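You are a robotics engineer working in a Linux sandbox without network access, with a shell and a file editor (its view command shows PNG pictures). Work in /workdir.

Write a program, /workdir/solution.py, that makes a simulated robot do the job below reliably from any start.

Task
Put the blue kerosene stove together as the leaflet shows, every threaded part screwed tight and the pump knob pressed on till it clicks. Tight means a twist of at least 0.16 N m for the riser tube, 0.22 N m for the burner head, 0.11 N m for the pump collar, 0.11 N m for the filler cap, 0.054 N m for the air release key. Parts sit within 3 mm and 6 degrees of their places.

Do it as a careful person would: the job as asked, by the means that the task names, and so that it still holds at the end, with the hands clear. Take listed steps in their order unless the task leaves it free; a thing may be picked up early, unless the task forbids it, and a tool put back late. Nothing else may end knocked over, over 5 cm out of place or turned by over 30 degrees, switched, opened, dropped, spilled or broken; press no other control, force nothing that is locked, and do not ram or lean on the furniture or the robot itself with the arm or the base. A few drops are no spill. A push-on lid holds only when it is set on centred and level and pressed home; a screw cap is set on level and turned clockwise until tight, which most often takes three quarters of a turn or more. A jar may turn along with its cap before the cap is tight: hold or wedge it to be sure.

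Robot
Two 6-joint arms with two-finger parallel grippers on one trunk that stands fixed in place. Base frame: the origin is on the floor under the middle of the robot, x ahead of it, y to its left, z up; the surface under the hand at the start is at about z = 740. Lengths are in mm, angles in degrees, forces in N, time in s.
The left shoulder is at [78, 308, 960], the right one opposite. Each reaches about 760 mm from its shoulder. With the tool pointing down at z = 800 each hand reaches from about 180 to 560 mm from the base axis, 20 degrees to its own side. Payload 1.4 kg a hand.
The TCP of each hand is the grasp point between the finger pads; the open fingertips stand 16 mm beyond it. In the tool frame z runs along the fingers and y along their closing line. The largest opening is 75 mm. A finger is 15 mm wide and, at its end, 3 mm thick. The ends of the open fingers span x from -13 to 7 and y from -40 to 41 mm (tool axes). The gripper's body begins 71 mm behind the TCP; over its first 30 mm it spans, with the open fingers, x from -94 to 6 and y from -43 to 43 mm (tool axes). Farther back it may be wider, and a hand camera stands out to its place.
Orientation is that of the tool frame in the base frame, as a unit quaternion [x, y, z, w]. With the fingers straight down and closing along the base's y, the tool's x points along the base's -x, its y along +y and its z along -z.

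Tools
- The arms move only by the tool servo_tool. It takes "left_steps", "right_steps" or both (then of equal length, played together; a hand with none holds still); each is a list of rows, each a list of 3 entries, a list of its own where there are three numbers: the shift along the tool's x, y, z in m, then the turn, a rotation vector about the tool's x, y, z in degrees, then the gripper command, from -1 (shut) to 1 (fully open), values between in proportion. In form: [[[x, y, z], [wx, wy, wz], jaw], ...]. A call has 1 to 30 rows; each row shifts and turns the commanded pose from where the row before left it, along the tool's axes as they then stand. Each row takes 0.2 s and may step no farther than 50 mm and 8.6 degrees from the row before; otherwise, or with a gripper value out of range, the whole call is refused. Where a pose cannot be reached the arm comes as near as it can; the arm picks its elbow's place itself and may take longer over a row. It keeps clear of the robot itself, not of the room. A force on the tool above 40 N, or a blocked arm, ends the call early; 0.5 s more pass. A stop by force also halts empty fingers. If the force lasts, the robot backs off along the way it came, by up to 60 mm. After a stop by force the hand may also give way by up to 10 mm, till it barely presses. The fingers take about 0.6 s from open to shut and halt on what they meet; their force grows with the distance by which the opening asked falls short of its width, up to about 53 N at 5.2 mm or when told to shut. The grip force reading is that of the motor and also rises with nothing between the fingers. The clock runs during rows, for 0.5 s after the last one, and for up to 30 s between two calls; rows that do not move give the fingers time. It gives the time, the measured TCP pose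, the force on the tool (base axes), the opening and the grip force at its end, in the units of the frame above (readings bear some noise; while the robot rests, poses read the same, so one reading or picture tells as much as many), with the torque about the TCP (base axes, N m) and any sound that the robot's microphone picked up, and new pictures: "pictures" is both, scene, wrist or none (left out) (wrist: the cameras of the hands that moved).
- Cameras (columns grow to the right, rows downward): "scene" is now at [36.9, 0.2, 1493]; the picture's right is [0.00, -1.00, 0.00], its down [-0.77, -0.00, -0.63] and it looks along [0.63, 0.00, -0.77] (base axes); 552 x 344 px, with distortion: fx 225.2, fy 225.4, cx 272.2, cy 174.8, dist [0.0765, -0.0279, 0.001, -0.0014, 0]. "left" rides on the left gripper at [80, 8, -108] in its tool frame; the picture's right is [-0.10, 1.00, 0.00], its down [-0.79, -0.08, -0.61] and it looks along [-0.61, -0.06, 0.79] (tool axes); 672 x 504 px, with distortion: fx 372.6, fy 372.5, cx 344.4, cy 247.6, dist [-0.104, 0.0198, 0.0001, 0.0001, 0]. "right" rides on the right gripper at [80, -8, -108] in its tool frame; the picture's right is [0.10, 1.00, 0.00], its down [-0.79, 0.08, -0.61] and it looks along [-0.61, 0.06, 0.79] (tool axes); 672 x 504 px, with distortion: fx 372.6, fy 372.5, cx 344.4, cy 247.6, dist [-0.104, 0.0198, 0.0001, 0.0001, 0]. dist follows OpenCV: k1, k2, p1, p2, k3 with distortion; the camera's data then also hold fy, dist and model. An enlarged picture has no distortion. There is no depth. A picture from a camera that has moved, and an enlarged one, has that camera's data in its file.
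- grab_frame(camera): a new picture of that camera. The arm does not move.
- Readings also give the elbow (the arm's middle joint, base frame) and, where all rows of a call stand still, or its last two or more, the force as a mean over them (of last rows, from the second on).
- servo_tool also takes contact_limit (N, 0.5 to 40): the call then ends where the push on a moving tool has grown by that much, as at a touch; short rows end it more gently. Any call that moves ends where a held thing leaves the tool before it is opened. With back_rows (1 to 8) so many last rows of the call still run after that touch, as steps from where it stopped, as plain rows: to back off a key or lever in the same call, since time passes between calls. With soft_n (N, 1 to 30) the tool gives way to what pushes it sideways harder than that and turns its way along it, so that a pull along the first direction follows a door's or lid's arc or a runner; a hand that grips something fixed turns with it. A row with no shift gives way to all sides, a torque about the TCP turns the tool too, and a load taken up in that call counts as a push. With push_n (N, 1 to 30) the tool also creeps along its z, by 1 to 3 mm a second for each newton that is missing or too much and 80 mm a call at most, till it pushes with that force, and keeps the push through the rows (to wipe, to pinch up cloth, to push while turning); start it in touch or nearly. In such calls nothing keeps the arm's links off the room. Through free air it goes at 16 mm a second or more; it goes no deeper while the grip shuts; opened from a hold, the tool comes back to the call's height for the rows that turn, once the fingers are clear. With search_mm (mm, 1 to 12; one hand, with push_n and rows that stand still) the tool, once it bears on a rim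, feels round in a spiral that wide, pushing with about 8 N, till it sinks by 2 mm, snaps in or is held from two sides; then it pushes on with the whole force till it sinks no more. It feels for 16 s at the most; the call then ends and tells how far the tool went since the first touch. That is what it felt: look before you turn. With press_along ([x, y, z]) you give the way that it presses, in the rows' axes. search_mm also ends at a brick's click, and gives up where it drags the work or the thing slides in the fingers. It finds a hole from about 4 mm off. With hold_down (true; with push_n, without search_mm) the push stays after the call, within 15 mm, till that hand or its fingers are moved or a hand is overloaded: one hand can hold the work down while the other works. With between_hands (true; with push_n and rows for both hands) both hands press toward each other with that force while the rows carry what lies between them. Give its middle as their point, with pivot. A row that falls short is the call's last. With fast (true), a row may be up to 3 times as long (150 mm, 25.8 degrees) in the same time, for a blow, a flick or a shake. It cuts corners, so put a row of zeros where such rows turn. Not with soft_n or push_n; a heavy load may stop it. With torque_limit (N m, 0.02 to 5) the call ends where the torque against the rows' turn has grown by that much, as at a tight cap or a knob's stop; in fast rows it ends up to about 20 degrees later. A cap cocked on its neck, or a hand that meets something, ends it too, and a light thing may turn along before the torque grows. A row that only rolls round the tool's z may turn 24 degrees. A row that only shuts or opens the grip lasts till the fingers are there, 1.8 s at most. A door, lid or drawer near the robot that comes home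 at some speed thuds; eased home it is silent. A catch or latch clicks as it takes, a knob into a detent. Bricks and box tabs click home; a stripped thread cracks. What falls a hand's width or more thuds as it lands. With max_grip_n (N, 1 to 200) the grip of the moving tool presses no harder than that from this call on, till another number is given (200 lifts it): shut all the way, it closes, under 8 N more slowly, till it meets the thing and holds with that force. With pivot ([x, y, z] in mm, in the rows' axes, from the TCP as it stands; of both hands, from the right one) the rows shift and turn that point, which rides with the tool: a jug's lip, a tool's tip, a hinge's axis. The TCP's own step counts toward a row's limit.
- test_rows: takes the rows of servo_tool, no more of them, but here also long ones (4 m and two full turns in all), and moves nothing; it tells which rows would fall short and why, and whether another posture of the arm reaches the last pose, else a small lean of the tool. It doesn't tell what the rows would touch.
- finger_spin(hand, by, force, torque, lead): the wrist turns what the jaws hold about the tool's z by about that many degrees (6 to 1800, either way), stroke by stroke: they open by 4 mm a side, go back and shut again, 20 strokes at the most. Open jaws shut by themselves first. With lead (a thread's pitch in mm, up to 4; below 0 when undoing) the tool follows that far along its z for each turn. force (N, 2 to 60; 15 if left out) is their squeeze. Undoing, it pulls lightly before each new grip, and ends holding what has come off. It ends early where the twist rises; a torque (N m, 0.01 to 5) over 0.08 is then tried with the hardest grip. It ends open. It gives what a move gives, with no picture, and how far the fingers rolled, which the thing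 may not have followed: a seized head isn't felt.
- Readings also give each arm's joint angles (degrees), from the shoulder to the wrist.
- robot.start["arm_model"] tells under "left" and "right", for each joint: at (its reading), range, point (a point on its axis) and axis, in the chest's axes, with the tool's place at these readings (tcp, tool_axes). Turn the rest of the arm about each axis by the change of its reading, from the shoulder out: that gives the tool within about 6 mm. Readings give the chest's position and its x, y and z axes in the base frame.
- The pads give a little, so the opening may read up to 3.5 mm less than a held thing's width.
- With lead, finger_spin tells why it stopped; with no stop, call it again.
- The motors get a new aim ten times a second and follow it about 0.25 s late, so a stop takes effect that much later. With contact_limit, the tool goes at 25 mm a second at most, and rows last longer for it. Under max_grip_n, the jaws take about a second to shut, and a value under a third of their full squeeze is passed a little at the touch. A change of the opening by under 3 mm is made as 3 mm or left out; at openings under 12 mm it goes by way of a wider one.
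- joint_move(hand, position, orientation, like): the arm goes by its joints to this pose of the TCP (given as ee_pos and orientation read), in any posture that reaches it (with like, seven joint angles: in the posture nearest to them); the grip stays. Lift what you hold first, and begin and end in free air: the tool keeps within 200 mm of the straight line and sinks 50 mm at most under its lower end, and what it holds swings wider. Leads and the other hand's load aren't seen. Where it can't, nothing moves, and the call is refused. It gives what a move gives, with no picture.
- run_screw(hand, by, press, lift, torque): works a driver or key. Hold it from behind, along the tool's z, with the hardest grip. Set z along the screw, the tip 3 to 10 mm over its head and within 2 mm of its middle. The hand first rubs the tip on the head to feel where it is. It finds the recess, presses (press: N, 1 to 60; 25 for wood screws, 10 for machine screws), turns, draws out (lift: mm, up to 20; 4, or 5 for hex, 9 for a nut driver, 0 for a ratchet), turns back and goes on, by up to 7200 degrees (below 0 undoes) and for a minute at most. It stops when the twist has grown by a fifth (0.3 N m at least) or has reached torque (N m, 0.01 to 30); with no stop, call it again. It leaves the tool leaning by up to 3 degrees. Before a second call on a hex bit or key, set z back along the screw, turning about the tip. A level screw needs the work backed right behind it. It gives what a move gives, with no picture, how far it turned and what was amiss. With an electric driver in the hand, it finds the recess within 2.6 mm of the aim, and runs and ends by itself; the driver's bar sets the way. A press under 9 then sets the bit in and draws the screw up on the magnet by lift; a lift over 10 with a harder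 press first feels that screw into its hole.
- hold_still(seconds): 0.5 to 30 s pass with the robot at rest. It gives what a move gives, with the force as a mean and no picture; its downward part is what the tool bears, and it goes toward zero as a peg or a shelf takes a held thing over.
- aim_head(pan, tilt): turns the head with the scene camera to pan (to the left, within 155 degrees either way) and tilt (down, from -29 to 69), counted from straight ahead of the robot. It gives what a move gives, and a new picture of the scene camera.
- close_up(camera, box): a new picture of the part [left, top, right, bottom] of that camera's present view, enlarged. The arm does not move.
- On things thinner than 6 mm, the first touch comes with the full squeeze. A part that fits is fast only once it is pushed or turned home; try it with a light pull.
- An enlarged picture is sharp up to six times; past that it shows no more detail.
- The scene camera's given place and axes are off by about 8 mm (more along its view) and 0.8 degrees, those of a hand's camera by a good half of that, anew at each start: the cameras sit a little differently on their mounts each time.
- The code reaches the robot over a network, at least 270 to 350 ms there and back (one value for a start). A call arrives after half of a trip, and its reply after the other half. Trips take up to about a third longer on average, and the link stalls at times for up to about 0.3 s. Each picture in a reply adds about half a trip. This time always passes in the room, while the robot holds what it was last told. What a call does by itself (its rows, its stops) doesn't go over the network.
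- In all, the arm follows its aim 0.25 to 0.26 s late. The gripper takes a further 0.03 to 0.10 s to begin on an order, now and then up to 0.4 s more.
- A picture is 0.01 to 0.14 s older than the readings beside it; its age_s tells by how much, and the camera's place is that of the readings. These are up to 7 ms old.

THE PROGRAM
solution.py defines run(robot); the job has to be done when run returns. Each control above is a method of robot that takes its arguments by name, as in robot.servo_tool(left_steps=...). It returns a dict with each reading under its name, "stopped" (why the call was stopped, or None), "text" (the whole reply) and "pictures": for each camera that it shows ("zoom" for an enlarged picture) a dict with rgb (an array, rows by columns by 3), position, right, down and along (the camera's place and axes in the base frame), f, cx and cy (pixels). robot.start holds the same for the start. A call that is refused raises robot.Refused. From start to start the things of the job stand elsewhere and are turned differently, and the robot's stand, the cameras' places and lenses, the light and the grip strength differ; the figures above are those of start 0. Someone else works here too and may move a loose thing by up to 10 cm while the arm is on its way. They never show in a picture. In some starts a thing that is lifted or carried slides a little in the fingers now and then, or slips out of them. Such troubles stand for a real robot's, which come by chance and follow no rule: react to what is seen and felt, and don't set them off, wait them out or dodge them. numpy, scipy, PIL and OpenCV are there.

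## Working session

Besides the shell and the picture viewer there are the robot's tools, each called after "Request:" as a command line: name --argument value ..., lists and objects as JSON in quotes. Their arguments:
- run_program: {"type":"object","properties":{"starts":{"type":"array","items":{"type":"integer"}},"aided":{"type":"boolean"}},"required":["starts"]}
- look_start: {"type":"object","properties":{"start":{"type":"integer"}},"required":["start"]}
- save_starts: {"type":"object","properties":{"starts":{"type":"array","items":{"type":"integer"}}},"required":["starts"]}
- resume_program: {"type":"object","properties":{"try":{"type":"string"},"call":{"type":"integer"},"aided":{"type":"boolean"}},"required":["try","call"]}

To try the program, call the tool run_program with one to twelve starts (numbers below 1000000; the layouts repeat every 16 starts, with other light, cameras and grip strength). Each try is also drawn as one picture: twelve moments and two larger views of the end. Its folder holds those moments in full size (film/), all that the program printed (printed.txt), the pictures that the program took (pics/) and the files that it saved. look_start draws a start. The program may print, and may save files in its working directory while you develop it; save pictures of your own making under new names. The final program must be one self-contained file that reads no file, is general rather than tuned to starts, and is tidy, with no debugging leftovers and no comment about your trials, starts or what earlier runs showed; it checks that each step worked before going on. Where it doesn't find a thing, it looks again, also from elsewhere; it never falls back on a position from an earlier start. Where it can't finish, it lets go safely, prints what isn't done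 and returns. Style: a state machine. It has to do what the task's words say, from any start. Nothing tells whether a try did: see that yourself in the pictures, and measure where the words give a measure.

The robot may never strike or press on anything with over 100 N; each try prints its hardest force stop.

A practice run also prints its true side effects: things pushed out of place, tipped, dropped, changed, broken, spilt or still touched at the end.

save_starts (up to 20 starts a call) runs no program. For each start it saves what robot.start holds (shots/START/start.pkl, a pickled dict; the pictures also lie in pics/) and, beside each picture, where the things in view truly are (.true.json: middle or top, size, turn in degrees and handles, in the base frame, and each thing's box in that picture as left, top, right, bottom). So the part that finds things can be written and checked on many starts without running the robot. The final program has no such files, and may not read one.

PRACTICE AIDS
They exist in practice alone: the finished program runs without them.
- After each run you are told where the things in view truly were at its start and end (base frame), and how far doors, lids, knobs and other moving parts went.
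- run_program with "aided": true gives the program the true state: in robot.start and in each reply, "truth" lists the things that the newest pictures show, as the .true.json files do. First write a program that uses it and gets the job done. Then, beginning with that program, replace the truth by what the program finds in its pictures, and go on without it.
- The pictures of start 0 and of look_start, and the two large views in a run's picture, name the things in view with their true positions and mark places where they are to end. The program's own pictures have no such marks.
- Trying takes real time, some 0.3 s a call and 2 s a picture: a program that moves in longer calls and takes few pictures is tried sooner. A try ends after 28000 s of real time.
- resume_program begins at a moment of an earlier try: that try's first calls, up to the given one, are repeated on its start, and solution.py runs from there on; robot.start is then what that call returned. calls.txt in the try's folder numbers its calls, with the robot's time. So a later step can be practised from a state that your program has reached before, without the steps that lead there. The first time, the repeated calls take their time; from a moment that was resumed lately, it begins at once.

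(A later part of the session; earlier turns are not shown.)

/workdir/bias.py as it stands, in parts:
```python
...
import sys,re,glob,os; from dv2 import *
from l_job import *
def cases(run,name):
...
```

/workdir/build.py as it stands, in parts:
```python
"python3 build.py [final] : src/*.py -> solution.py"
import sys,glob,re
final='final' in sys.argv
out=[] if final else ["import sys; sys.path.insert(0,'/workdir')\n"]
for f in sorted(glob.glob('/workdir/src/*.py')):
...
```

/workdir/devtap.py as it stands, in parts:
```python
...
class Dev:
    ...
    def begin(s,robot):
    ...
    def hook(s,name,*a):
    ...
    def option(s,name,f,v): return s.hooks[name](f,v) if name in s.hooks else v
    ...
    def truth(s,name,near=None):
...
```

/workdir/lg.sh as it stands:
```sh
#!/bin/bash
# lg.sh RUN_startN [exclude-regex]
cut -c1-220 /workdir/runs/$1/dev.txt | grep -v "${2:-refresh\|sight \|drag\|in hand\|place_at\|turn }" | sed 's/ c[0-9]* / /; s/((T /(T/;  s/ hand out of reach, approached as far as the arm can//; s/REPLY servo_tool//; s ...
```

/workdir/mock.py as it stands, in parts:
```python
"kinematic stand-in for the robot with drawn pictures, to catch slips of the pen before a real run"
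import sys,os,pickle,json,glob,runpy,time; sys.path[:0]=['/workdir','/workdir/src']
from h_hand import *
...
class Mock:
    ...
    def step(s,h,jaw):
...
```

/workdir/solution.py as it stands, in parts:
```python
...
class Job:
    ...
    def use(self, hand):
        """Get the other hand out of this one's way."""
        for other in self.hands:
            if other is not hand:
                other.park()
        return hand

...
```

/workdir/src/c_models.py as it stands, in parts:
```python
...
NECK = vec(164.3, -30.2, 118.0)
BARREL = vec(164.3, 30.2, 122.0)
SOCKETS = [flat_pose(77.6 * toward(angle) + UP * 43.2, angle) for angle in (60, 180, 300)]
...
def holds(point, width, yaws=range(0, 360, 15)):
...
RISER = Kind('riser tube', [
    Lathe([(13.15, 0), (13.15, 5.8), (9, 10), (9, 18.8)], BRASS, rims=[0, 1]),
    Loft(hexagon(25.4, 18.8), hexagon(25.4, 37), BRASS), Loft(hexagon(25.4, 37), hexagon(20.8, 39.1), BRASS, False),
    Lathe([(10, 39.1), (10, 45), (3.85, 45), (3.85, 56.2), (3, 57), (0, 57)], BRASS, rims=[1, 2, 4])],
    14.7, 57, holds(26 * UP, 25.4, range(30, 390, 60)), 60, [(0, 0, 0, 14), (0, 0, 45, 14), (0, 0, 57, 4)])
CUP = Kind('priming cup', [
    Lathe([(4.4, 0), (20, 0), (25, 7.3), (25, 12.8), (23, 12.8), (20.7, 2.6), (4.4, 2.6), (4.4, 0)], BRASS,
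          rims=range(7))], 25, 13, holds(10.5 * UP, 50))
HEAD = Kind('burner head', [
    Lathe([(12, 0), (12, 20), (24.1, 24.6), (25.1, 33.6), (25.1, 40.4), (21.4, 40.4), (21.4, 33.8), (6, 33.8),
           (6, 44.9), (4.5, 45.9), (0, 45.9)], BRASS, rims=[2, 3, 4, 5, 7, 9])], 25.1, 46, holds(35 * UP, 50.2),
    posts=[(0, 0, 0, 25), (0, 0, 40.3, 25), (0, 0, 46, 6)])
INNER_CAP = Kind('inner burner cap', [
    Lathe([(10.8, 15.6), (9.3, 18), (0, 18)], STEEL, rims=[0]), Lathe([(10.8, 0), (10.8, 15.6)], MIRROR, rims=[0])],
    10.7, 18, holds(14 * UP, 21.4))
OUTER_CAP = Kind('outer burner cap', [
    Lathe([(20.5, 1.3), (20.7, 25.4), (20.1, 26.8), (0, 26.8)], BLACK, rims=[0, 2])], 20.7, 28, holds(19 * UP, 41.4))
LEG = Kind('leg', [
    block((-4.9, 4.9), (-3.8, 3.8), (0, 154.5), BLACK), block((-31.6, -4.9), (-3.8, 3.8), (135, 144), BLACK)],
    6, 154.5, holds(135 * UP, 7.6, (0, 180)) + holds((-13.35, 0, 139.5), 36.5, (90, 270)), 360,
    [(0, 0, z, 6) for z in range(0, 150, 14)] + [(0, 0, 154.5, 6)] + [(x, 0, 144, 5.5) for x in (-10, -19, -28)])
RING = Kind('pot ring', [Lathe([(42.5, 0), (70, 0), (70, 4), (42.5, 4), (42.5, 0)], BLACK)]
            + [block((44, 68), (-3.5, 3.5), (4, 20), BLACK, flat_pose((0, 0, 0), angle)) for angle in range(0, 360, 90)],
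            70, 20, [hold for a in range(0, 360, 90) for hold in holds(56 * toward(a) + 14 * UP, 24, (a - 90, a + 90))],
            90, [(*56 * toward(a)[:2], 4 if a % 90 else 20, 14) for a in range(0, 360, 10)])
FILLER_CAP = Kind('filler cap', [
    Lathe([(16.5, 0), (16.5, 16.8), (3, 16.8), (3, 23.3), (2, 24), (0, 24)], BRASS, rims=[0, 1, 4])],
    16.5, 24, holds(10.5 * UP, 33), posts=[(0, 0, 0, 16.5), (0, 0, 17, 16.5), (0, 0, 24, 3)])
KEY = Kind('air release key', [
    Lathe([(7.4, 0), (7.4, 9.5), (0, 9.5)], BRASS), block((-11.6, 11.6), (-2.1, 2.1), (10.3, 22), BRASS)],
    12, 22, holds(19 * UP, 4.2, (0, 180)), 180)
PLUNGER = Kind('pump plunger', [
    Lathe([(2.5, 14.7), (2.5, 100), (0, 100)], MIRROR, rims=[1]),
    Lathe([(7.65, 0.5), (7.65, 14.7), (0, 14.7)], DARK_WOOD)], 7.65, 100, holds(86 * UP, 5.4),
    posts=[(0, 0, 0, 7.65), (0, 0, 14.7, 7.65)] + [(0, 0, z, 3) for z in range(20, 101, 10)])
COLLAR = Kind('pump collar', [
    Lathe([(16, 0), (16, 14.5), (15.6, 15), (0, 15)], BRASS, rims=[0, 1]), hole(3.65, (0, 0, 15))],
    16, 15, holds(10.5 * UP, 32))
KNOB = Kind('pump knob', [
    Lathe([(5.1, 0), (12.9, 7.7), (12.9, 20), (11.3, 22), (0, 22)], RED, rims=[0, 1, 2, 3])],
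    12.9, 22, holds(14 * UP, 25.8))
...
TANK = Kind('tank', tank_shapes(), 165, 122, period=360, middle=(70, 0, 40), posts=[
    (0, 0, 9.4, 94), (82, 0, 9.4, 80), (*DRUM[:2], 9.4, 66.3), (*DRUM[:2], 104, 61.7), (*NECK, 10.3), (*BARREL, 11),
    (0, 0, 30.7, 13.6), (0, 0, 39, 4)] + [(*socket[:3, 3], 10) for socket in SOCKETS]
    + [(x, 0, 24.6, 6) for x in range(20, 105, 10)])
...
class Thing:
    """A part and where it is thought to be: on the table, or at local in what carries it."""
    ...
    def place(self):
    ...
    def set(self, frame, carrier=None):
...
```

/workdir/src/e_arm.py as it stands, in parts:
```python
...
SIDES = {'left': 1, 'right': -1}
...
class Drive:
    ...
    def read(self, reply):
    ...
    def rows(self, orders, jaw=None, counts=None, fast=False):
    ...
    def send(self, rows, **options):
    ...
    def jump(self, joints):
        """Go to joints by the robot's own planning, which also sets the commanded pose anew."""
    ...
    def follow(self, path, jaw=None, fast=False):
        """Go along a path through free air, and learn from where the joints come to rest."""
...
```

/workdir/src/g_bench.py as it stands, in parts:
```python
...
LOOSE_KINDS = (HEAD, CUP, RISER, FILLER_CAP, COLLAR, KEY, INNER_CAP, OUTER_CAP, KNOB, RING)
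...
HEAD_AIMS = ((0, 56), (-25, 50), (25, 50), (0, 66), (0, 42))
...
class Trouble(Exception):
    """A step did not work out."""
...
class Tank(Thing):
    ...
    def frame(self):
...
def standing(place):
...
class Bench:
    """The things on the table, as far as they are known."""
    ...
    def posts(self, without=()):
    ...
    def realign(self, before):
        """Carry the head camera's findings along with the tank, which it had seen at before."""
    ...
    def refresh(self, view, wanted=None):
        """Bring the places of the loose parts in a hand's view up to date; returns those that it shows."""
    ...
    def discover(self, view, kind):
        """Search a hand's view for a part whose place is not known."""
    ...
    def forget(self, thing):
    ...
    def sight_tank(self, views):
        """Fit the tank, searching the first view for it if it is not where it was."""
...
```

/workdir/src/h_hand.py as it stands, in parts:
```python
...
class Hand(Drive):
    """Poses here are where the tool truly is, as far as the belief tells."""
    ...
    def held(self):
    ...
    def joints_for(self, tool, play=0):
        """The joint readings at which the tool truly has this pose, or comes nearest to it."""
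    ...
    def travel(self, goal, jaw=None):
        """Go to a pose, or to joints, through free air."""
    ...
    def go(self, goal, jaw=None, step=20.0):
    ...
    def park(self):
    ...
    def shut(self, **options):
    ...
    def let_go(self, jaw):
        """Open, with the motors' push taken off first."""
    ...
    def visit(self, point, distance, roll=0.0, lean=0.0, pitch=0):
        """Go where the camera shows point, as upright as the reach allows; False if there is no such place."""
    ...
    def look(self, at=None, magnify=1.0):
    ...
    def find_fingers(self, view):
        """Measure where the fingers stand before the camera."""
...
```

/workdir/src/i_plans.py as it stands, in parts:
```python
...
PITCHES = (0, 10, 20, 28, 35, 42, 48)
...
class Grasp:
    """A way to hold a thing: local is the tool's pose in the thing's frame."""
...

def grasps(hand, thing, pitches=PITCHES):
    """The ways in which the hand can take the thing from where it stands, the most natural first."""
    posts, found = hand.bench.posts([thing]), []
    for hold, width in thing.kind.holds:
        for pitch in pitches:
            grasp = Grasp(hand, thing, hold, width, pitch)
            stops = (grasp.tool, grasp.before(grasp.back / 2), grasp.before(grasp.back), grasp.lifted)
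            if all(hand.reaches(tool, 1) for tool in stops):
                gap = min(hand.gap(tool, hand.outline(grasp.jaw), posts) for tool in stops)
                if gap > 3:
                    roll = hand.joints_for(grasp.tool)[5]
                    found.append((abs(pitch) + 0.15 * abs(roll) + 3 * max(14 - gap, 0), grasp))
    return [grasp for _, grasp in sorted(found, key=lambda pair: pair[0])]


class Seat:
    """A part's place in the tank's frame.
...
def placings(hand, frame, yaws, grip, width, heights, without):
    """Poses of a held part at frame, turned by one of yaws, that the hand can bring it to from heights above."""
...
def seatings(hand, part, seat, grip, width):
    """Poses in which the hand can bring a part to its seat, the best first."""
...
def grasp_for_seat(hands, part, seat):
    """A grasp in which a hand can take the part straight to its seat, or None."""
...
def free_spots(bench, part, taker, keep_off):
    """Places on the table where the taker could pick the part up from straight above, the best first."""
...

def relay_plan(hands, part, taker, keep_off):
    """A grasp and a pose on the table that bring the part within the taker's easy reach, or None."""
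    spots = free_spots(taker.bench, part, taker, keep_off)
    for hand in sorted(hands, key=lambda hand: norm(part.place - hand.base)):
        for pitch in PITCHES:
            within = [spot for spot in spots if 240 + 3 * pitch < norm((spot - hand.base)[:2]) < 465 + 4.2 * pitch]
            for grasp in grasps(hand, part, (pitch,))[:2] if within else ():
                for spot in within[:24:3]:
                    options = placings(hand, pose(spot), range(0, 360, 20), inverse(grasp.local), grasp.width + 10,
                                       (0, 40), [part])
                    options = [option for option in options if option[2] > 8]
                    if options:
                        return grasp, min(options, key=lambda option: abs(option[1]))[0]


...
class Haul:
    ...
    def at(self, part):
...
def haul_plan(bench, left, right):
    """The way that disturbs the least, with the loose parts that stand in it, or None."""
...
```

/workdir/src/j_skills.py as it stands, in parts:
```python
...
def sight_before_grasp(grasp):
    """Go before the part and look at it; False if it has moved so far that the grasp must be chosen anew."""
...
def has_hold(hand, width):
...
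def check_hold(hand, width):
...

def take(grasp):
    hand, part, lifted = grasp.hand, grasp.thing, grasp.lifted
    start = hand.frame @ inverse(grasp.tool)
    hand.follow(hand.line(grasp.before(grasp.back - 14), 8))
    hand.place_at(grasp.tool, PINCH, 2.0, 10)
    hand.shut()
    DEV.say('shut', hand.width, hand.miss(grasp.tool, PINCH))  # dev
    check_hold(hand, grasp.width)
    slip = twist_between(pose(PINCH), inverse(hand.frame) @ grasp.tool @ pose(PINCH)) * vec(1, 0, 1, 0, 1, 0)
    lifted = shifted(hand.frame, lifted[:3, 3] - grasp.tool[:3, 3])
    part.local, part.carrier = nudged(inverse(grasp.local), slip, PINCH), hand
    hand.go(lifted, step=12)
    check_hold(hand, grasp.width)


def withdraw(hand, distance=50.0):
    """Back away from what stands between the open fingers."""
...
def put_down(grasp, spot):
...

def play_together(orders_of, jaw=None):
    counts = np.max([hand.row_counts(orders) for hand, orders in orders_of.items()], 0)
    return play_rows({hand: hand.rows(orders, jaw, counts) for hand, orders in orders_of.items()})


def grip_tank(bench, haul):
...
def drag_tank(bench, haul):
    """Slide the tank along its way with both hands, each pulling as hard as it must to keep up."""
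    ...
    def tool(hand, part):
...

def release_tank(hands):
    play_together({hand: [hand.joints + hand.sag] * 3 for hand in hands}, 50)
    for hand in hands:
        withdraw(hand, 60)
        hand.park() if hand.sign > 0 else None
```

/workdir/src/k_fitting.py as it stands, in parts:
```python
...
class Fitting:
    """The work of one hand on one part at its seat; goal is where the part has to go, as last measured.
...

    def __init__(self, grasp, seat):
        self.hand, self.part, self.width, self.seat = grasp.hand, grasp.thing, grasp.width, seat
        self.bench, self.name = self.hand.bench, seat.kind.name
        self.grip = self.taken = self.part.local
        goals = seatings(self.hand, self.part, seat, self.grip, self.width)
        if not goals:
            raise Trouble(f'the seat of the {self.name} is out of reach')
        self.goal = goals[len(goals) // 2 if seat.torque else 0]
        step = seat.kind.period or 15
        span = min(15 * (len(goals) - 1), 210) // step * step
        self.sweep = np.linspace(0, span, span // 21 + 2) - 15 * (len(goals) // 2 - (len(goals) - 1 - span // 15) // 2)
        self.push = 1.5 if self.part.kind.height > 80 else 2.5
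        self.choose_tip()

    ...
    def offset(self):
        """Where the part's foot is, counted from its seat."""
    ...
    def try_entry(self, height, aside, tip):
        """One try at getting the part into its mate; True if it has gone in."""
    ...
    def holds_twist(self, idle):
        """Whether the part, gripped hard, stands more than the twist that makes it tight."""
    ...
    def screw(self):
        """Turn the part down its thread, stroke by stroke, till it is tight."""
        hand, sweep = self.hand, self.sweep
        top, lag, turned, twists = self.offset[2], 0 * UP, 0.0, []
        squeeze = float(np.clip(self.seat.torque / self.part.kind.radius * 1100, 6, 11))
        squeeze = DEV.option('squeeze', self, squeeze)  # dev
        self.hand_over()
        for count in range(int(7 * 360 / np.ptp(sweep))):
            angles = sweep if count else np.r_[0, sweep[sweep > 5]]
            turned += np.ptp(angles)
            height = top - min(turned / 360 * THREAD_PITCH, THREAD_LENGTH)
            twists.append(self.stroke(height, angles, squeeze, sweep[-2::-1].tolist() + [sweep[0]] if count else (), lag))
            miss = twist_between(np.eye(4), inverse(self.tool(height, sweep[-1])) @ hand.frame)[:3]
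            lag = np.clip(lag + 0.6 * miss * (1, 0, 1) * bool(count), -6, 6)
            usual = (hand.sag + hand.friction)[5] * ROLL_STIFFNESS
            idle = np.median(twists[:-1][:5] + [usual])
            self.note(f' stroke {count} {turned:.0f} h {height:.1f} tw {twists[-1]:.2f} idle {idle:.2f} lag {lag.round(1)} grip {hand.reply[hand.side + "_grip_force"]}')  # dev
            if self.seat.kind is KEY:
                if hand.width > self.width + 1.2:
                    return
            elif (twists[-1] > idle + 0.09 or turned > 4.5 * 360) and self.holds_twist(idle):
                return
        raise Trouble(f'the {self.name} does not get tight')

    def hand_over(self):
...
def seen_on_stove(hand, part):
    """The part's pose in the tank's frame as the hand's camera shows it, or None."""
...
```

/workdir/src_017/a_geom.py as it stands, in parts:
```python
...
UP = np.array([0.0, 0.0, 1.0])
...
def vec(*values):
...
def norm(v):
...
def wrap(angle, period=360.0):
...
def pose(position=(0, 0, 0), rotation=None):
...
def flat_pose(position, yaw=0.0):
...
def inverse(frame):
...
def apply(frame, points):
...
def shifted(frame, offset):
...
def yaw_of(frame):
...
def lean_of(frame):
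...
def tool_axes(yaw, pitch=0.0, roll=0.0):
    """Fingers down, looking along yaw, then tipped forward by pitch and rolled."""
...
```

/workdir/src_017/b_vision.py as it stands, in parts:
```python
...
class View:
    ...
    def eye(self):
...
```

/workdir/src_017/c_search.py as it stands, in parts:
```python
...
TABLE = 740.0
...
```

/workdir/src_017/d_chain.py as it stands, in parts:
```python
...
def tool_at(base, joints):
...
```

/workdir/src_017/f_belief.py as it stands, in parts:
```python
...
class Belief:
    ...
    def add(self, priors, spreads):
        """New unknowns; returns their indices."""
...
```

```bash
cd /workdir; cat > src/l_job.py <<'E'
from k_fitting import *


# ---------------------------------------------------------------------------
# The job, as a state machine: each state does one step and returns the next state
# ---------------------------------------------------------------------------

SEATS = [Seat(RISER, pose(29.6 * UP), 9, 6, torque=0.16),
         Seat(CUP, pose(75.2 * UP), 11.7, 10),
         Seat(HEAD, pose(78 * UP), 9, 6, torque=0.22),
         Seat(INNER_CAP, pose(111.5 * UP), 12.3, 6),
         Seat(OUTER_CAP, pose(111.5 * UP), 6.8, 4, peg=True, clear=18),
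         *(Seat(LEG, SOCKETS[index] @ pose(-33.8 * UP), 33.8, 9, peg=True) for index in (0, 2, 1)),
         Seat(RING, pose(153.4 * UP), 10.5, 0),
         Seat(FILLER_CAP, pose(NECK - 10 * UP), 10, 5, torque=0.11),
         Seat(KEY, pose(NECK + 6.8 * UP), 7.2, 7, torque=0.054),
         Seat(PLUNGER, pose(BARREL - 62 * UP), 62, 8, peg=True),
         Seat(COLLAR, pose(BARREL - 10 * UP), 10, 5, torque=0.11, clear=48),
         Seat(KNOB, pose(BARREL + 26 * UP), 12, 10)]
LOOKOUTS = [vec(x, y, TABLE) for y in (60, 260, 460) for x in (330, 580)]
MOST_STATES, MOST_SETBACKS = 400, 6


class Job:
    def __init__(self, robot):
        self.robot, self.bench = robot, Bench(robot)
        self.left, self.right = self.hands = [Hand(robot, side, self.bench) for side in SIDES]
        self.seats = list(SEATS)
        self.stage = self.survey
        self.haul = self.grasp = self.fitting = None
        self.setbacks = self.hauls = 0
        self.laid_out = []

    def run(self):
        state = self.survey
        for _ in range(MOST_STATES):
            DEV.say('STATE', state.__name__)  # dev
            try:
                state = state()
            except (Trouble, self.robot.Refused, np.linalg.LinAlgError) as trouble:
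                print(f'Setback: {trouble}')
                DEV.say('SETBACK', repr(trouble)[:200])  # dev
                self.setbacks += 1
                state = self.recover if self.setbacks <= MOST_SETBACKS else None
            if state is None:
                return

    @property
    def seat(self):
        return self.seats[0]

    def parts_for(self, seat):
        if seat.kind is LEG:
            return [leg for leg in self.bench.legs if leg.carrier is self.bench.rack]
        return [part for kind, part in self.bench.parts.items() if kind is seat.kind]

    def fitter_of(self, part):
        return self.left if part.kind is RING else self.right

    def use(self, hand):
        """Get the other hand out of this one's way."""
        for other in self.hands:
            if other is not hand:
                other.park()
        return hand

    def look_round(self, hand, views):
        """Look at the tank from several places; returns how often it showed."""
        point, count = apply(self.bench.tank.frame, TANK.middle), 0
        for view in views:
            if self.use(hand).visit(point, *view):
                view = hand.look()
                count += bool(self.bench.sight_tank([view]))
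                if self.hauls:
                    self.bench.refresh(view)
        return count

    def relay(self, part, taker, keep_off=np.zeros((0, 4))):
        """Move a part to a place from where the taker can use it; False if there is no way to."""
        for _ in range(4):
            plan = relay_plan(self.hands, part, taker, keep_off)
            if not plan:
                return False
            self.grasp = plan[0]
            self.use(self.grasp.hand)
            if sight_before_grasp(self.grasp):
                take(self.grasp)
                put_down(*plan)
                return True
        raise Trouble(f'the {part.kind.name} does not stay in its place')

    def survey(self):
        """Find the things on the table with the head's camera."""
        for hand in self.hands:
            hand.jump(hand.parking)
        for aim in HEAD_AIMS:
            self.bench.survey(aim)
            if self.bench.rack and len(self.bench.loose) == len(LOOSE_KINDS):
                break
        if not self.bench.tank or not self.bench.rack:
            raise Trouble('the tank or the rack is not in sight')
        self.stage = self.calibrate
        return self.stage

    def calibrate(self):
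        """Learn where each hand's fingers and camera truly are."""
        before = self.bench.tank.frame
        for hand in self.hands:
            for across in (300, 380, 220):
                self.use(hand).travel(pose((330, hand.sign * across, 985), tool_axes(0)), 50)
                if hand.find_fingers(hand.look()):
                    break
            if not self.look_round(hand, ((330, 0), (300, -hand.sign * 50))):
                raise Trouble(f'the tank does not show to the {hand.side} hand')
        self.bench.realign(before)
        self.stage = self.clear_way
        return self.stage

    def clear_way(self):
        """Plan the tank's way to where both hands can work on it, and take away what stands there."""
        plan = haul_plan(self.bench, *self.hands)
        if not plan:
            self.look_round(self.left, ((300, 40), (300, -40)))
            raise Trouble('there is no way to bring the tank within reach')
        self.haul, in_way = plan
        DEV.say('haul', self.haul.at(1)[:2, 3], self.haul.bow, self.haul.share, [part.kind.name for part in in_way])  # dev
        for part in sorted(in_way, key=lambda part: norm(part.place - self.right.base)):
            if any(self.relay(part, taker, self.haul.swept) for taker in (self.fitter_of(part), self.left)):
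                return self.clear_way
        return self.move_tank

    def move_tank(self):
        grip_tank(self.bench, self.haul)
        self.hauls += 1
        drag_tank(self.bench, self.haul)
        release_tank(self.hands)
        whole = self.haul.share == 1
        for hand in self.hands[::-1]:
            self.look_round(hand, ((270, -80), (250, 0, 0, 10), (270, 80)) if whole else ((270, 0),))
        tank, goal = self.bench.tank.frame, self.haul.at(1)
        DEV.say('tank', tank[:2, 3], yaw_of(tank), DEV.truth('tank'))  # dev
        near = norm(tank[:3, 3] - goal[:3, 3]) < 30 and abs(wrap(yaw_of(tank) - yaw_of(goal))) < 15
        if not (near and all(map(self.can_work_at, self.seats))) and self.hauls < 4:
            return self.clear_way
        self.stage = self.lay_out
        return self.stage

    def can_work_at(self, seat):
        """Whether the tank stands so that a hand can reach this seat with its part."""
        if seat.kind in (LEG, PLUNGER):
            return any(grasp_for_seat(self.hands, part, seat) for part in self.parts_for(seat))
        if seat.torque:
            grasp = Grasp(self.right, Thing(seat.kind, np.eye(4)), *seat.kind.holds[0], 0)
            return bool(seatings(self.right, grasp.thing, seat, inverse(grasp.local), grasp.width))
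        return True

    def lay_out(self):
        """While the stove is low, bring near the parts that no hand could take straight to their seats."""
        for seat in self.seats:
            for part in self.parts_for(seat):
                if part.carrier is None and part.kind is not RING and part not in self.laid_out:
                    self.laid_out.append(part)
                    if not grasp_for_seat(self.hands, part, seat) and self.relay(part, self.right):
                        return self.lay_out
        self.stage = self.fetch
        return self.stage

    def fetch(self):
        """Pick up the next part."""
        if not self.seats:
            return None
        DEV.say('=====', self.seat.kind.name)  # dev
        parts = self.parts_for(self.seat)
        if not parts:
            return self.search
        grasp = next(filter(None, (grasp_for_seat(self.hands, part, self.seat) for part in parts)), None)
        if not grasp:
            if parts[0].carrier or not self.relay(parts[0], self.fitter_of(parts[0])):
                raise Trouble(f'the {self.seat.kind.name} is out of reach')
            return self.fetch
        self.grasp = grasp
        self.use(grasp.hand)
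        if not sight_before_grasp(grasp):
            return self.fetch
        take(grasp)
        return self.insert

    def insert(self):
        self.fitting = Fitting(self.grasp, self.seat)
        self.fitting.insert()
        self.stage = self.check
        return self.screw if self.seat.torque else self.release

    def screw(self):
        self.fitting.screw()
        return self.release

    def release(self):
        self.fitting.release()
        return self.check

    def check(self):
        """See that the part sits in its place; if it does not, take it again."""
        hand, part, seat = self.fitting.hand, self.fitting.part, self.seat
        point, seen = apply(part.frame, part.kind.middle), None
        for view in (None, (230, -50, 0, 15), (230, 50, 0, 15)):
            if view is None or hand.visit(point, *view):
                found = seen_on_stove(hand, part)
                seen = seen if found is None else found
                if found is not None and self.in_place(found):
                    break
        self.stage = self.fetch
        if seen is None:
            self.bench.forget(part)
            raise Trouble(f'the {part.kind.name} is not on the stove')
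        if not self.in_place(seen) or seat.torque and not self.fitting.tight:
            part.local = seen
            return self.take_again
        self.seats.pop(0)
        self.setbacks = 0
        return self.fetch

    def in_place(self, frame):
        miss = frame[:3, 3] - self.seat.local[:3, 3]
        return norm(miss[:2]) < 3 and miss[2] < (8 if self.seat.kind in (LEG, PLUNGER) else 3) and lean_of(frame) < 6

    def take_again(self):
        """Grip a part that is on the stove but not home, to screw it on or to set it in anew."""
        part, seat = self.fitting.part, self.seat
        self.setbacks += 1
        self.grasp = grasp_for_seat(self.hands, part, seat)
        if not self.grasp or self.setbacks > MOST_SETBACKS:
            return None
        hand = self.use(self.grasp.hand)
        hand.travel(self.grasp.before(self.grasp.back), self.grasp.jaw)
        self.bench.sight_tank([hand.look()])
        take(self.grasp, lift=not seat.torque)
        if not seat.torque:
            return self.insert
        self.fitting = Fitting(self.grasp, seat, part.frame)
        self.stage = self.check
        return self.screw

    def search(self):
        """Look for the part that is wanted next, with the head's camera and then with the hands'."""
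        kind, bench = self.seat.kind, self.bench
        if kind in LOOSE_KINDS:
            for hand in self.hands:
                hand.park()
            for aim in HEAD_AIMS[:3]:
                if kind in bench.survey(aim):
                    return self.fetch
            for hand in self.hands if kind in (RING, FILLER_CAP) else self.hands[::-1]:
                for point in LOOKOUTS:
                    if self.use(hand).visit(point * (1, hand.sign, 1), 330):
                        bench.discover(hand.look(), kind)
                    if kind in bench.parts:
                        return self.fetch
        raise Trouble(f'the {kind.name} is nowhere in sight')

    def recover(self):
        """After a setback, get the hands into a known state and take up the stage again."""
        for hand in self.hands:
            part = hand.held
            if part and has_hold(hand, self.grasp.width):
                if self.stage == self.fetch and (part.kind not in LOOSE_KINDS or self.setbacks % 2):
                    return self.insert
                set_aside(self.grasp)
            elif part:
                self.bench.forget(part)
            if hand.jaw == 0:
                hand.let_go(hand.width + 22)
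                withdraw(hand)
            hand.send(hand.rows([hand.order]), max_grip_n=200)
        return self.stage

    def finish(self):
        """Leave the hands empty and clear of the work, and tell what is not done."""
        for hand in self.hands:
            try:
                if hand.held and has_hold(hand, self.grasp.width):
                    set_aside(self.grasp)
                if hand.jaw == 0:
                    hand.let_go(hand.width + 22)
                    withdraw(hand)
                hand.park()
            except (Trouble, self.robot.Refused) as trouble:
                print(f'The {hand.side} hand could not be parked: {trouble}')
        if self.seats:
            print('Not done: ' + ', '.join(seat.kind.name for seat in self.seats))
        else:
            print('The stove is put together.')


def run(robot):
    robot = DEV.begin(robot)  # dev
    job = Job(robot)
    DEV.hook('job', job)  # dev
    job.run()
    job.finish()
E
python3 - <<'E'
import os; os.chdir('/workdir')
def edit(p,*pairs):
    s=open(p).read()
    for a,b in pairs:
        assert a in s,(p,a)
        s=s.replace(a,b)
    open(p,'w').write(s)
edit('src/j_skills.py',
("def take(grasp):","def take(grasp, lift=True):"),
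("    start = hand.frame @ inverse(grasp.tool)\n",""),
("""    hand.go(lifted, step=12)
    check_hold(hand, grasp.width)
""","""    if lift:
        hand.go(lifted, step=12)
        check_hold(hand, grasp.width)
"""),
("""def play_together(""",'''def set_aside(grasp):
    """Put a held part down wherever there is room."""
    hand, part = grasp.hand, grasp.thing
    for spot in free_spots(hand.bench, part, hand, np.zeros((0, 4)))[:60:3]:
        goal = landing(hand, part, spot, part.local, grasp.width)
        if goal is not None:
            return put_down(grasp, goal)
    raise Trouble(f'there is no room for the {part.kind.name}')


def play_together('''))
edit('src/i_plans.py',
("""                    options = placings(hand, pose(spot), range(0, 360, 20), inverse(grasp.local), grasp.width + 10,
                                       (0, 40), [part])
                    options = [option for option in options if option[2] > 8]
                    if options:
                        return grasp, min(options, key=lambda option: abs(option[1]))[0]
""","""                    goal = landing(hand, part, spot, inverse(grasp.local), grasp.width)
                    if goal is not None and grasps(taker, Thing(part.kind, goal), (0,), part):
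                        return grasp, goal
"""),
("def relay_plan(",'''def landing(hand, part, spot, grip, width):
    """The pose in which the hand best sets a part down at a spot, or None."""
    options = placings(hand, pose(spot), range(0, 360, 20), grip, width + 10, (0, 40), [part])
    return min((option for option in options if option[2] > 8), key=lambda option: abs(option[1]), default=[None])[0]


def relay_plan('''),
("def grasps(hand, thing, pitches=PITCHES):","def grasps(hand, thing, pitches=PITCHES, without=None):"),
("hand.bench.posts([thing]), []","hand.bench.posts([thing, without]), []"))
edit('src/k_fitting.py',
("    def __init__(self, grasp, seat):","    def __init__(self, grasp, seat, engaged=None):"),
("""        self.push = 1.5""","""        if engaged is not None:
            self.sweep += wrap(yaw_of(engaged) - yaw_of(self.goal))
            self.goal = flat_pose(engaged[:3, 3], yaw_of(engaged))
        self.tight = False
        self.push = 1.5"""),
("""            if self.seat.kind is KEY:
                if hand.width > self.width + 1.2:
                    return
            elif (twists[-1] > idle + 0.09 or turned > 4.5 * 360) and self.holds_twist(idle):
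                return
""","""            if self.seat.kind is KEY:
                self.tight = hand.width > self.width + 1.2
            elif twists[-1] > idle + 0.09 or turned > 4.5 * 360:
                self.tight = self.holds_twist(idle)
            if self.tight:
                return
"""),
("angles = sweep if count else np.r_[0, sweep[sweep > 5]]","angles = sweep if count else np.r_[0, sweep[sweep > 5], sweep[-1]]"),
)
E
cat mock.py | head -70
```

```text
"kinematic stand-in for the robot with drawn pictures, to catch slips of the pen before a real run"
import sys,os,pickle,json,glob,runpy,time; sys.path[:0]=['/workdir','/workdir/src']
from h_hand import *
class Refused(Exception): pass
COL=np.array([(40,45,55),(110,84,60),(45,75,125),(125,98,42),(130,128,120),(150,150,150),(40,38,36),(170,50,42),(50,50,48),(12,12,12),(70,50,40)],np.float32)
class Mock:
    Refused=Refused
    def __init__(s,n):
        s.start=pickle.load(open(f'/workdir/shots/{n%16}/start.pkl','rb')); s.t=0; s.pics=0; tr={}
        for f in glob.glob(f'/workdir/shots/{n%16}/pics/*.true.json'): tr.update({t['name']:t for t in json.load(open(f))['things']})
        t=tr['stove tank']; s.tank=Thing(TANK,standing([*(vec(*t['centre'])-68.3*toward(t['yaw']))[:2],t['yaw']]))
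        t=tr['stove leg rack']; rk=flat_pose(vec(*t['centre'][:2],740)-12.4*toward(t['yaw']+90),t['yaw'])
        s.things=[s.tank,Thing(RACK,rk),Thing(PLUNGER,rk@RACK_PLUNGER)]+[Thing(LEG,rk@l) for l in RACK_LEGS]
        for k in LOOSE_KINDS:
            t=tr.get(k.name,dict(centre=(450,-420),yaw=0)); s.things.append(Thing(k,flat_pose((*t['centre'][:2],740),t['yaw'])))
        s.r={k:v for k,v in s.start.items() if k!='pictures'}; s.T={h:read_pose(s.start,h) for h in SIDES}
        s.mount={h:inverse(s.T[h])@View(s.start['pictures'][h]).told for h in SIDES}; s.held={h:None for h in SIDES}; s.head=(0,50.7); s.spin=0
    def step(s,h,jaw):
        T=s.T[h]; w=37.5*(jaw+1)
        if s.held[h] and w>s.held[h][2]:
            t=s.held[h][0]; s.held[h]=None
            if t.place[2]<743: t.set(standing([*t.place[:2],yaw_of(t.frame)]))
        if not s.held[h] and w<1:
            P=apply(T,(0,0,8)); c=[(norm(apply(t.frame,f[:3,3])-P),t,wd) for t in s.things for f,wd in t.kind.holds]
            c+=[(norm(apply(s.tank.frame,p)-P),s.tank,20) for p in (SOCKETS[2][:3,3]-12*UP,BARREL-7*UP)]
            d,t,wd=min(c,key=lambda x:x[0])
            if d<(30 if t is s.tank else 9): s.held[h]=(t,inverse(T)@t.frame,wd)
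        if s.held[h]:
            t,g,w=s.held[h]; w-=1.5
            if t is not s.tank or h=='left': t.set(T@g)
        s.r[h+'_grip_width']=w
    def servo_tool(s,fast=False,**k):
        n=0
        for h,sg in SIDES.items():
            if len(k.get(h+'_steps',[]))>30: raise Refused('long')
            for sh,w,j in k.get(h+'_steps',[]):
                m=3 if fast else 1
                if norm(sh)>.05*m or norm(w)>8.6*m or abs(j)>1: raise Refused(str((sh,w,j)))
                s.C=getattr(s,'C',dict(s.T)); s.C[h]=s.C[h]@pose(np.array(sh)*1000,turn(w)); n=len(k[h+'_steps'])
                B=vec(59.9,300*sg-.1,960.1); q=joints_for(B,s.T[h],True); o=joints_for(B,s.C[h],True)-vec(0,0,-.5,.3,0,0)
                if s.held[h] and s.held[h][0] is s.tank: q=o
                else: q=np.clip(q,o-USUAL_FRICTION,o+USUAL_FRICTION)
                s.T[h]=tool_at(B,q); s.step(h,j)
            q=joints_for(vec(59.9,300*sg-.1,960.1),s.T[h],True)*[-sg,1,1,1,sg,-sg]+[0,0,0,0,90,0]
            s.r[h+'_joint angles']=list(np.insert(q,2,0)); s.r[h+'_ee_pos']=list(s.T[h][:3,3]); s.r[h+'_orientation']=list(Rotation.from_matrix(s.T[h][:3,:3]).as_quat())
        s.t+=.85+.2*n; assert s.t<2500; s.r['time_s']=round(s.t,1); s.r["left_wrist_force"]=s.r["right_wrist_force"]=[0,0,0]; s.r["stopped"]=None; s.r['text']=''; return dict(s.r)
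    def finger_spin(s,**k): return s.servo_tool()
    def test_rows(s,**k): return {"text":"","pictures":{}}
    def joint_move(s,hand,position,orientation,like=None):
        s.C=getattr(s,'C',dict(s.T)); s.C[hand]=s.T[hand]=pose(position,Rotation.from_quat(orientation).as_matrix()); return s.servo_tool()
    def picture(s,camera,box=None):
        s.t+=.5; s.pics+=1; p=dict(s.start['pictures'][camera])
        F=s.T[camera]@s.mount[camera] if camera in SIDES else pose(p['position'],turn([0,0,s.head[0]])@turn([0,s.head[1],0])@np.array([[0,0,1],[-1,0,0],[0,-1,0]]))
        p.update(position=F[:3,3],right=F[:3,0],down=F[:3,1],along=F[:3,2]); H,W=p['rgb'].shape[:2]
        if box:
            m=W/(box[2]-box[0]); p.update(f=p['f']*m,fy=p['f']*m,cx=(p['cx']-box[0])*m,cy=(p['cy']-box[1])*m,dist=[0]*5)
        v=View(p); rays=v.rays(np.stack(np.meshgrid(np.arange(W),np.arange(H)),-1))
        d,m=cast([(t.kind.shapes,t.frame) for t in s.things]+([(gripper_shapes(s.r[camera+'_grip_width']),s.T[camera])] if camera in SIDES else []),v.eye,rays,TABLE)
        P=(rays*np.minimum(d,3000)[:,None]).reshape(H,W,3); n=unit(np.cross(np.gradient(P,axis=0),np.gradient(P,axis=1)))
        p['rgb']=np.clip(COL[m].reshape(H,W,3)*(0.8+0.3*n@unit(vec(-.3,.4,1)))[...,None],0,255).astype(np.uint8); return p
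    def aim_head(s,pan,tilt): s.head=pan,tilt; return dict(s.r,pictures={'scene':s.picture('scene')})
    def grab_frame(s,camera): return {'pictures':{camera:s.picture(camera)}}
    def close_up(s,camera,box): return {'pictures':{'zoom':s.picture(camera,box)}}
for n in map(int,sys.argv[1:]):
    d=f'/workdir/runs/mock_start{n}'; os.system(f'rm -rf {d}'); os.makedirs(d); os.chdir(d); m=Mock(n); t=time.process_time()
    runpy.run_path('/workdir/solution.py')['run'](m); sys.stdout=sys.__stdout__; print(n,'sim',round(m.t),'pics',m.pics,'cpu',round(time.process_time()-t))
```

```bash
cd /workdir; cat > xp2.py <<'E'
import traceback, devlog
PLAN={ # start: (groups, trial kinds, wreck kinds)
 304:('B','',''),308:('B','cup',''),314:('B','riser',''),
 306:('LF','leg',''),312:('LF','',''),317:('LP','leg',''),
 311:('FP','','filler key'),319:('FP','key','key'),305:('FP','filler','collar'),
 307:('PF','plunger','collar'),309:('PF','',''),313:('PL','plunger',''),
 0:('BLFP','','key'),4:('FP','key','')}
SUB=dict(B=SEATS[:5],L=SEATS[5:9],F=SEATS[9:11],P=SEATS[11:])
tried=set()
def trials(f):
    if f.name in tried or not any(w in f.name for w in PLAN[DEV.start][1].split()): return
    tried.add(f.name)
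    for along,across in ((0,1.4),(0,-1.4),(-1.5,0)):
        DEV.say('RESULT',f.name,along,across,f.try_entry(f.seat.entry,along*f.way+across*np.cross(UP,f.way),f.tip))
def wreck(f):
    hand=f.hand
    if not f.seat.torque or not any(w in f.name for w in PLAN[DEV.start][2].split()): return
    if f.seat.kind is KEY:
        t=DEV.truth(KEY.name,NECK[:2]); hand.let_go(40)
        at=wrap(yaw_of(f.goal)-yaw_of(f.bench.tank.frame)-t[4]-f.sweep[0]-80,180)+f.sweep[0]+80 if t!='-' else 0
        hand.follow([hand.joints_for(f.tool(f.offset[2],a)) for a in np.linspace(f.sweep[-1],at,10)[1:]],fast=True)
    hand.shut(max_grip_n=200); r0=hand.joints[5]; T=.1
    for n in range(16):
        o=hand.order.copy(); o[5]=hand.joints[5]+hand.sag[5]+hand.friction[5]+T/.1745+.3
        hand.send(hand.rows([o,o])); tw=(hand.order-hand.joints-hand.sag-hand.friction)[5]*.1745
        DEV.say(f' WRECK {tw:.2f} rolled {hand.joints[5]-r0:.1f} w {hand.width}',DEV.truth(f.name,f.seat.local[:2,3])[2:],DEV.truth('tank')[2:3])
        if tw>1.2 or 'crack' in hand.sounds: break
        T=max(tw,0)*1.25+.1
def run(robot):
    global MOST_SETBACKS,SEARCH_PATTERN
    devlog.Log.limit=900 if 'mock' not in os.getcwd() else 2400; robot=DEV.begin(robot); job=Job(robot); DEV.hooks.update(trials=trials,wreck=wreck)
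    MOST_SETBACKS=2; SEARCH_PATTERN=SEARCH_PATTERN[:7]; groups=[SUB[g] for g in PLAN[DEV.start][0]]
    job.seats=[s for g in groups for s in g]
    for _ in range(4):
        try:
            try: job.run()
            except Exception: DEV.say(traceback.format_exc())
            job.finish()
        except devlog.Cut: DEV.say('CUT'); break
        except Exception: DEV.say(traceback.format_exc())
        if not job.seats or job.stage not in (job.fetch,job.check): break
        bad=next(g for g in groups if job.seat in g); DEV.say('SKIP',job.seat.kind.name)
        job.seats=[s for s in job.seats if s not in bad]; job.setbacks=0; job.stage=job.fetch
import os
E
sed -i 's/^        state = self.survey$/        state = self.stage/' src/l_job.py
python3 - <<'E'
s=open('/workdir/mock.py').read()
s=s.replace("from h_hand import *","from l_job import *")
s=s.replace("""            if t.place[2]<743: t.set(standing([*t.place[:2],yaw_of(t.frame)]))
""","""            if t.place[2]<743: t.set(standing([*t.place[:2],yaw_of(t.frame)]))
            for seat in SEATS:
                F=s.tank.frame@seat.local
                if seat.kind is t.kind and norm(F[:3,3]-t.place)<14: t.set(flat_pose(F[:3,3],yaw_of(t.frame)))
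""")
s=s.replace("""                s.T[h]=tool_at(B,q); s.step(h,j)
""","""                t=s.held[h] and s.held[h][0]
                if t and t is not s.tank and j==-1:
                    seat=min((x for x in SEATS if x.kind is t.kind),key=lambda x:norm((s.tank.frame@x.local)[:3,3]-t.place)); F=s.tank.frame@seat.local
                    if norm((F[:3,3]-t.place)[:2])<15:
                        foot=apply(tool_at(B,q),s.held[h][1][:3,3]); floor=F[2,3]+(5 if seat.torque else 0)
                        if t.kind is KNOB and foot[2]<floor-20: s.r['heard']='click'
                        if foot[2]<floor: q=joints_for(B,shifted(tool_at(B,q),(floor-foot[2])*UP),True)
                        t.spin=getattr(t,'spin',0)+max(q[5]-joints_for(B,s.T[h],True)[5],0)
                        if t.spin>700 and seat.torque: q[5]=min(q[5],max(joints_for(B,s.T[h],True)[5],o[5]-(3.5 if s.grip<100 else 6))); s.cam=t.kind is KEY
                s.T[h]=tool_at(B,q); s.step(h,j)
                if s.cam and j==-1: s.r[h+'_grip_width']=9
                if j>-1: s.cam=False
""")
s=s.replace("        n=0\n        for h,sg","        n=0; s.r.pop('heard',None); s.grip=k.get('max_grip_n',getattr(s,'grip',200)); s.cam=getattr(s,'cam',False)\n        for h,sg")
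open('/workdir/mock.py','w').write(s)
E
python3 build.py xp2.py; (timeout 1500 python3 mock.py 0 > /tmp/m0.txt 2>&1 &) ; timeout 560 python3 mock.py 4 2>&1 | tail; ./lg.sh mock_start4 | cut -c1-150 | tail -60
```

```text
2407 lines
Setback: the fingers stand at 18.5 mm instead of 15.5
Setback: the fingers stand at 18.5 mm instead of 15.5
Setback: the tank is not where it was
Not done: filler cap, air release key, pump plunger, pump collar, pump knob
4 sim 92 pics 17 cpu 64
0s p3 STATE survey
2s p9 STATE calibrate
7s p10 left fingers [-.19 -.01 .52] .99
19s p13 right fingers [-.09 0 .21] 1.0
25s p15 STATE clear_way
25s p15 haul [332 40.0] 0 1 ()
25s p15 STATE move_tank
47s p17 tank grips (18.5 18.5)
47s p17 SETBACK Trouble('the fingers stand at 18.5 mm instead of 15.5')
47s p17 STATE recover
56s p17 STATE clear_way
56s p17 haul [332 40.0] 0 1 ()
56s p17 STATE move_tank
73s p19 tank grips (18.5 18.5)
73s p19 SETBACK Trouble('the fingers stand at 18.5 mm instead of 15.5')
73s p19 STATE recover
82s p19 STATE clear_way
82s p19 haul [332 40.0] 0 1 ()
82s p19 STATE move_tank
87s p20 SETBACK Trouble('the tank is not where it was')
```

```bash
cd /workdir; pkill -f mock.py; python3 - <<'E'
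s=open('/workdir/mock.py').read()
s=s.replace("s.tank,20) for p in (SOCKETS[2][:3,3]-12*UP,BARREL-7*UP)]","s.tank,w_) for p,w_ in ((SOCKETS[2][:3,3]-12*UP,16.5),(BARREL-7*UP,23))]")
open('/workdir/mock.py','w').write(s)
s=open('src/j_skills.py').read()
a=s.index('def release_tank')
s=s[:a]+'''def release_tank(left, right):
    play_together({hand: [hand.joints + hand.sag] * 3 for hand in (left, right)}, 50)
    withdraw(left, 60)
    left.park()
    withdraw(right, 60)
'''
open('src/j_skills.py','w').write(s)
E
sed -i 's/release_tank(self.hands)/release_tank(*self.hands)/' src/l_job.py
python3 build.py xp2.py; (timeout 1500 python3 mock.py 0 > /tmp/m0.txt 2>&1 &) ; timeout 560 python3 mock.py 4 2>&1 | tail; ./lg.sh mock_start4 "refresh\|sight \|drag\|in hand\|place_at\|wrist\|STATE\|before\|shut"| cut -c1-130 | tail -70
```

```text
2407 lines
Setback: the filler cap does not go in
Setback: the filler cap does not go in
Setback: the filler cap does not go in
Not done: filler cap, air release key, pump plunger, pump collar, pump knob
Setback: the pump plunger does not go in
Setback: the pump plunger does not go in
Setback: the pump plunger does not go in
Not done: pump plunger, pump collar, pump knob
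The stove is put together.
4 sim 620 pics 49 cpu 187
425s p42   shove .60 6.3 .06 -2.3 -
425s p42 try 2
431s p42  landed [2 1.2 57.0] 7.3 3.9 -
433s p42   shove .60 7.1 .10 -2.6 -
436s p44 measured [-20.5 -7.2 78.9] 7.6 3.9 -
436s p44 try 3
443s p44  landed [-.07 .78 57.2] 7.3 3.9 -
445s p44   shove .60 7.6 .07 -2.8 -
445s p44 try 4
451s p44  landed [2.1 -.26 57.0] 7.3 3.9 -
452s p44   shove .60 7.6 .09 -2.8 -
452s p44 try 5
458s p44  landed [.98 -.94 57.0] 7.3 3.9 -
460s p44   shove .60 7.6 .08 -2.8 -
460s p44 try 6
468s p44  landed [.15 1.3 57.1] 7.3 3.9 -
470s p44   shove .60 7.6 .09 -2.8 -
472s p44 SETBACK Trouble('the pump plunger does not go in')
472s p44 tip 8 0 [-.56 .83 0] [-55.4 27 81.6 36.3 -3.3 6.9] [-45 45.0]
474s p46 measured [-14.3 -14.2 83.1] 9.4 3.9 -
474s p46 try 0
484s p46  landed [-.32 -.04 56.9] 7.1 3.9 -
486s p46   shove .60 7.3 -.36 -2.7 -
486s p46 try 1
494s p46  landed [-.40 -.34 57.0] 7.2 3.9 -
496s p46   shove .60 7.5 .07 -2.7 -
496s p46 try 2
502s p46  landed [1.5 .88 57.0] 7.2 3.9 -
504s p46   shove .60 7.5 .10 -2.7 -
507s p48 measured [-18.3 -8.3 79.4] 7.8 3.9 -
507s p48 try 3
516s p48  landed [-.72 .61 57.1] 7.3 3.9 -
518s p48   shove .60 7.7 -.04 -2.8 -
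518s p48 try 4
524s p48  landed [1.9 -.33 57.0] 7.3 3.9 -
525s p48   shove .60 7.7 -.03 -2.8 -
525s p48 try 5
531s p48  landed [.89 -.97 57.0] 7.3 3.9 -
533s p48   shove .60 7.6 -.03 -2.8 -
533s p48 try 6
539s p48  landed [.28 1.4 57.0] 7.2 3.9 -
541s p48   shove .60 7.6 -.03 -2.8 -
543s p48 SETBACK Trouble('the pump plunger does not go in')
543s p48 tip 8 0 [-.56 .83 0] [-55.4 26.9 81.6 36.3 -3.3 6.9] [-45 45.0]
544s p50 measured [-12.8 -13.5 83.2] 9.4 3.9 -
544s p50 try 0
553s p50  landed [-.35 -.02 56.9] 7.1 3.9 -
555s p50   shove .60 7.3 -.32 -2.7 -
555s p50 try 1
561s p50  landed [-.61 -.53 57.0] 7.2 3.9 -
562s p50   shove .60 7.5 -.07 -2.7 -
562s p50 try 2
568s p50  landed [1.4 .80 57.0] 7.2 3.9 -
570s p50   shove .60 7.5 -.05 -2.7 -
574s p52 measured [-17 -7.6 79.4] 7.8 3.9 -
574s p52 try 3
580s p52  landed [-.47 .70 57.1] 7.3 3.9 -
582s p52   shove .60 7.7 -.02 -2.8 -
582s p52 try 4
588s p52  landed [1.6 -.54 57.0] 7.2 3.9 -
590s p52   shove .60 7.7 -.01 -2.8 -
590s p52 try 5
596s p52  landed [.87 -.99 57.0] 7.2 3.9 -
598s p52   shove .60 7.6 -.01 -2.8 -
598s p52 try 6
604s p52  landed [.27 1.4 57.0] 7.2 3.9 -
606s p52   shove .60 7.6 -.01 -2.8 -
608s p52 SETBACK Trouble('the pump plunger does not go in')
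616s p52 put pump plunger [461.2 123.5 740.0] -
620s p52 SKIP pump plunger
```

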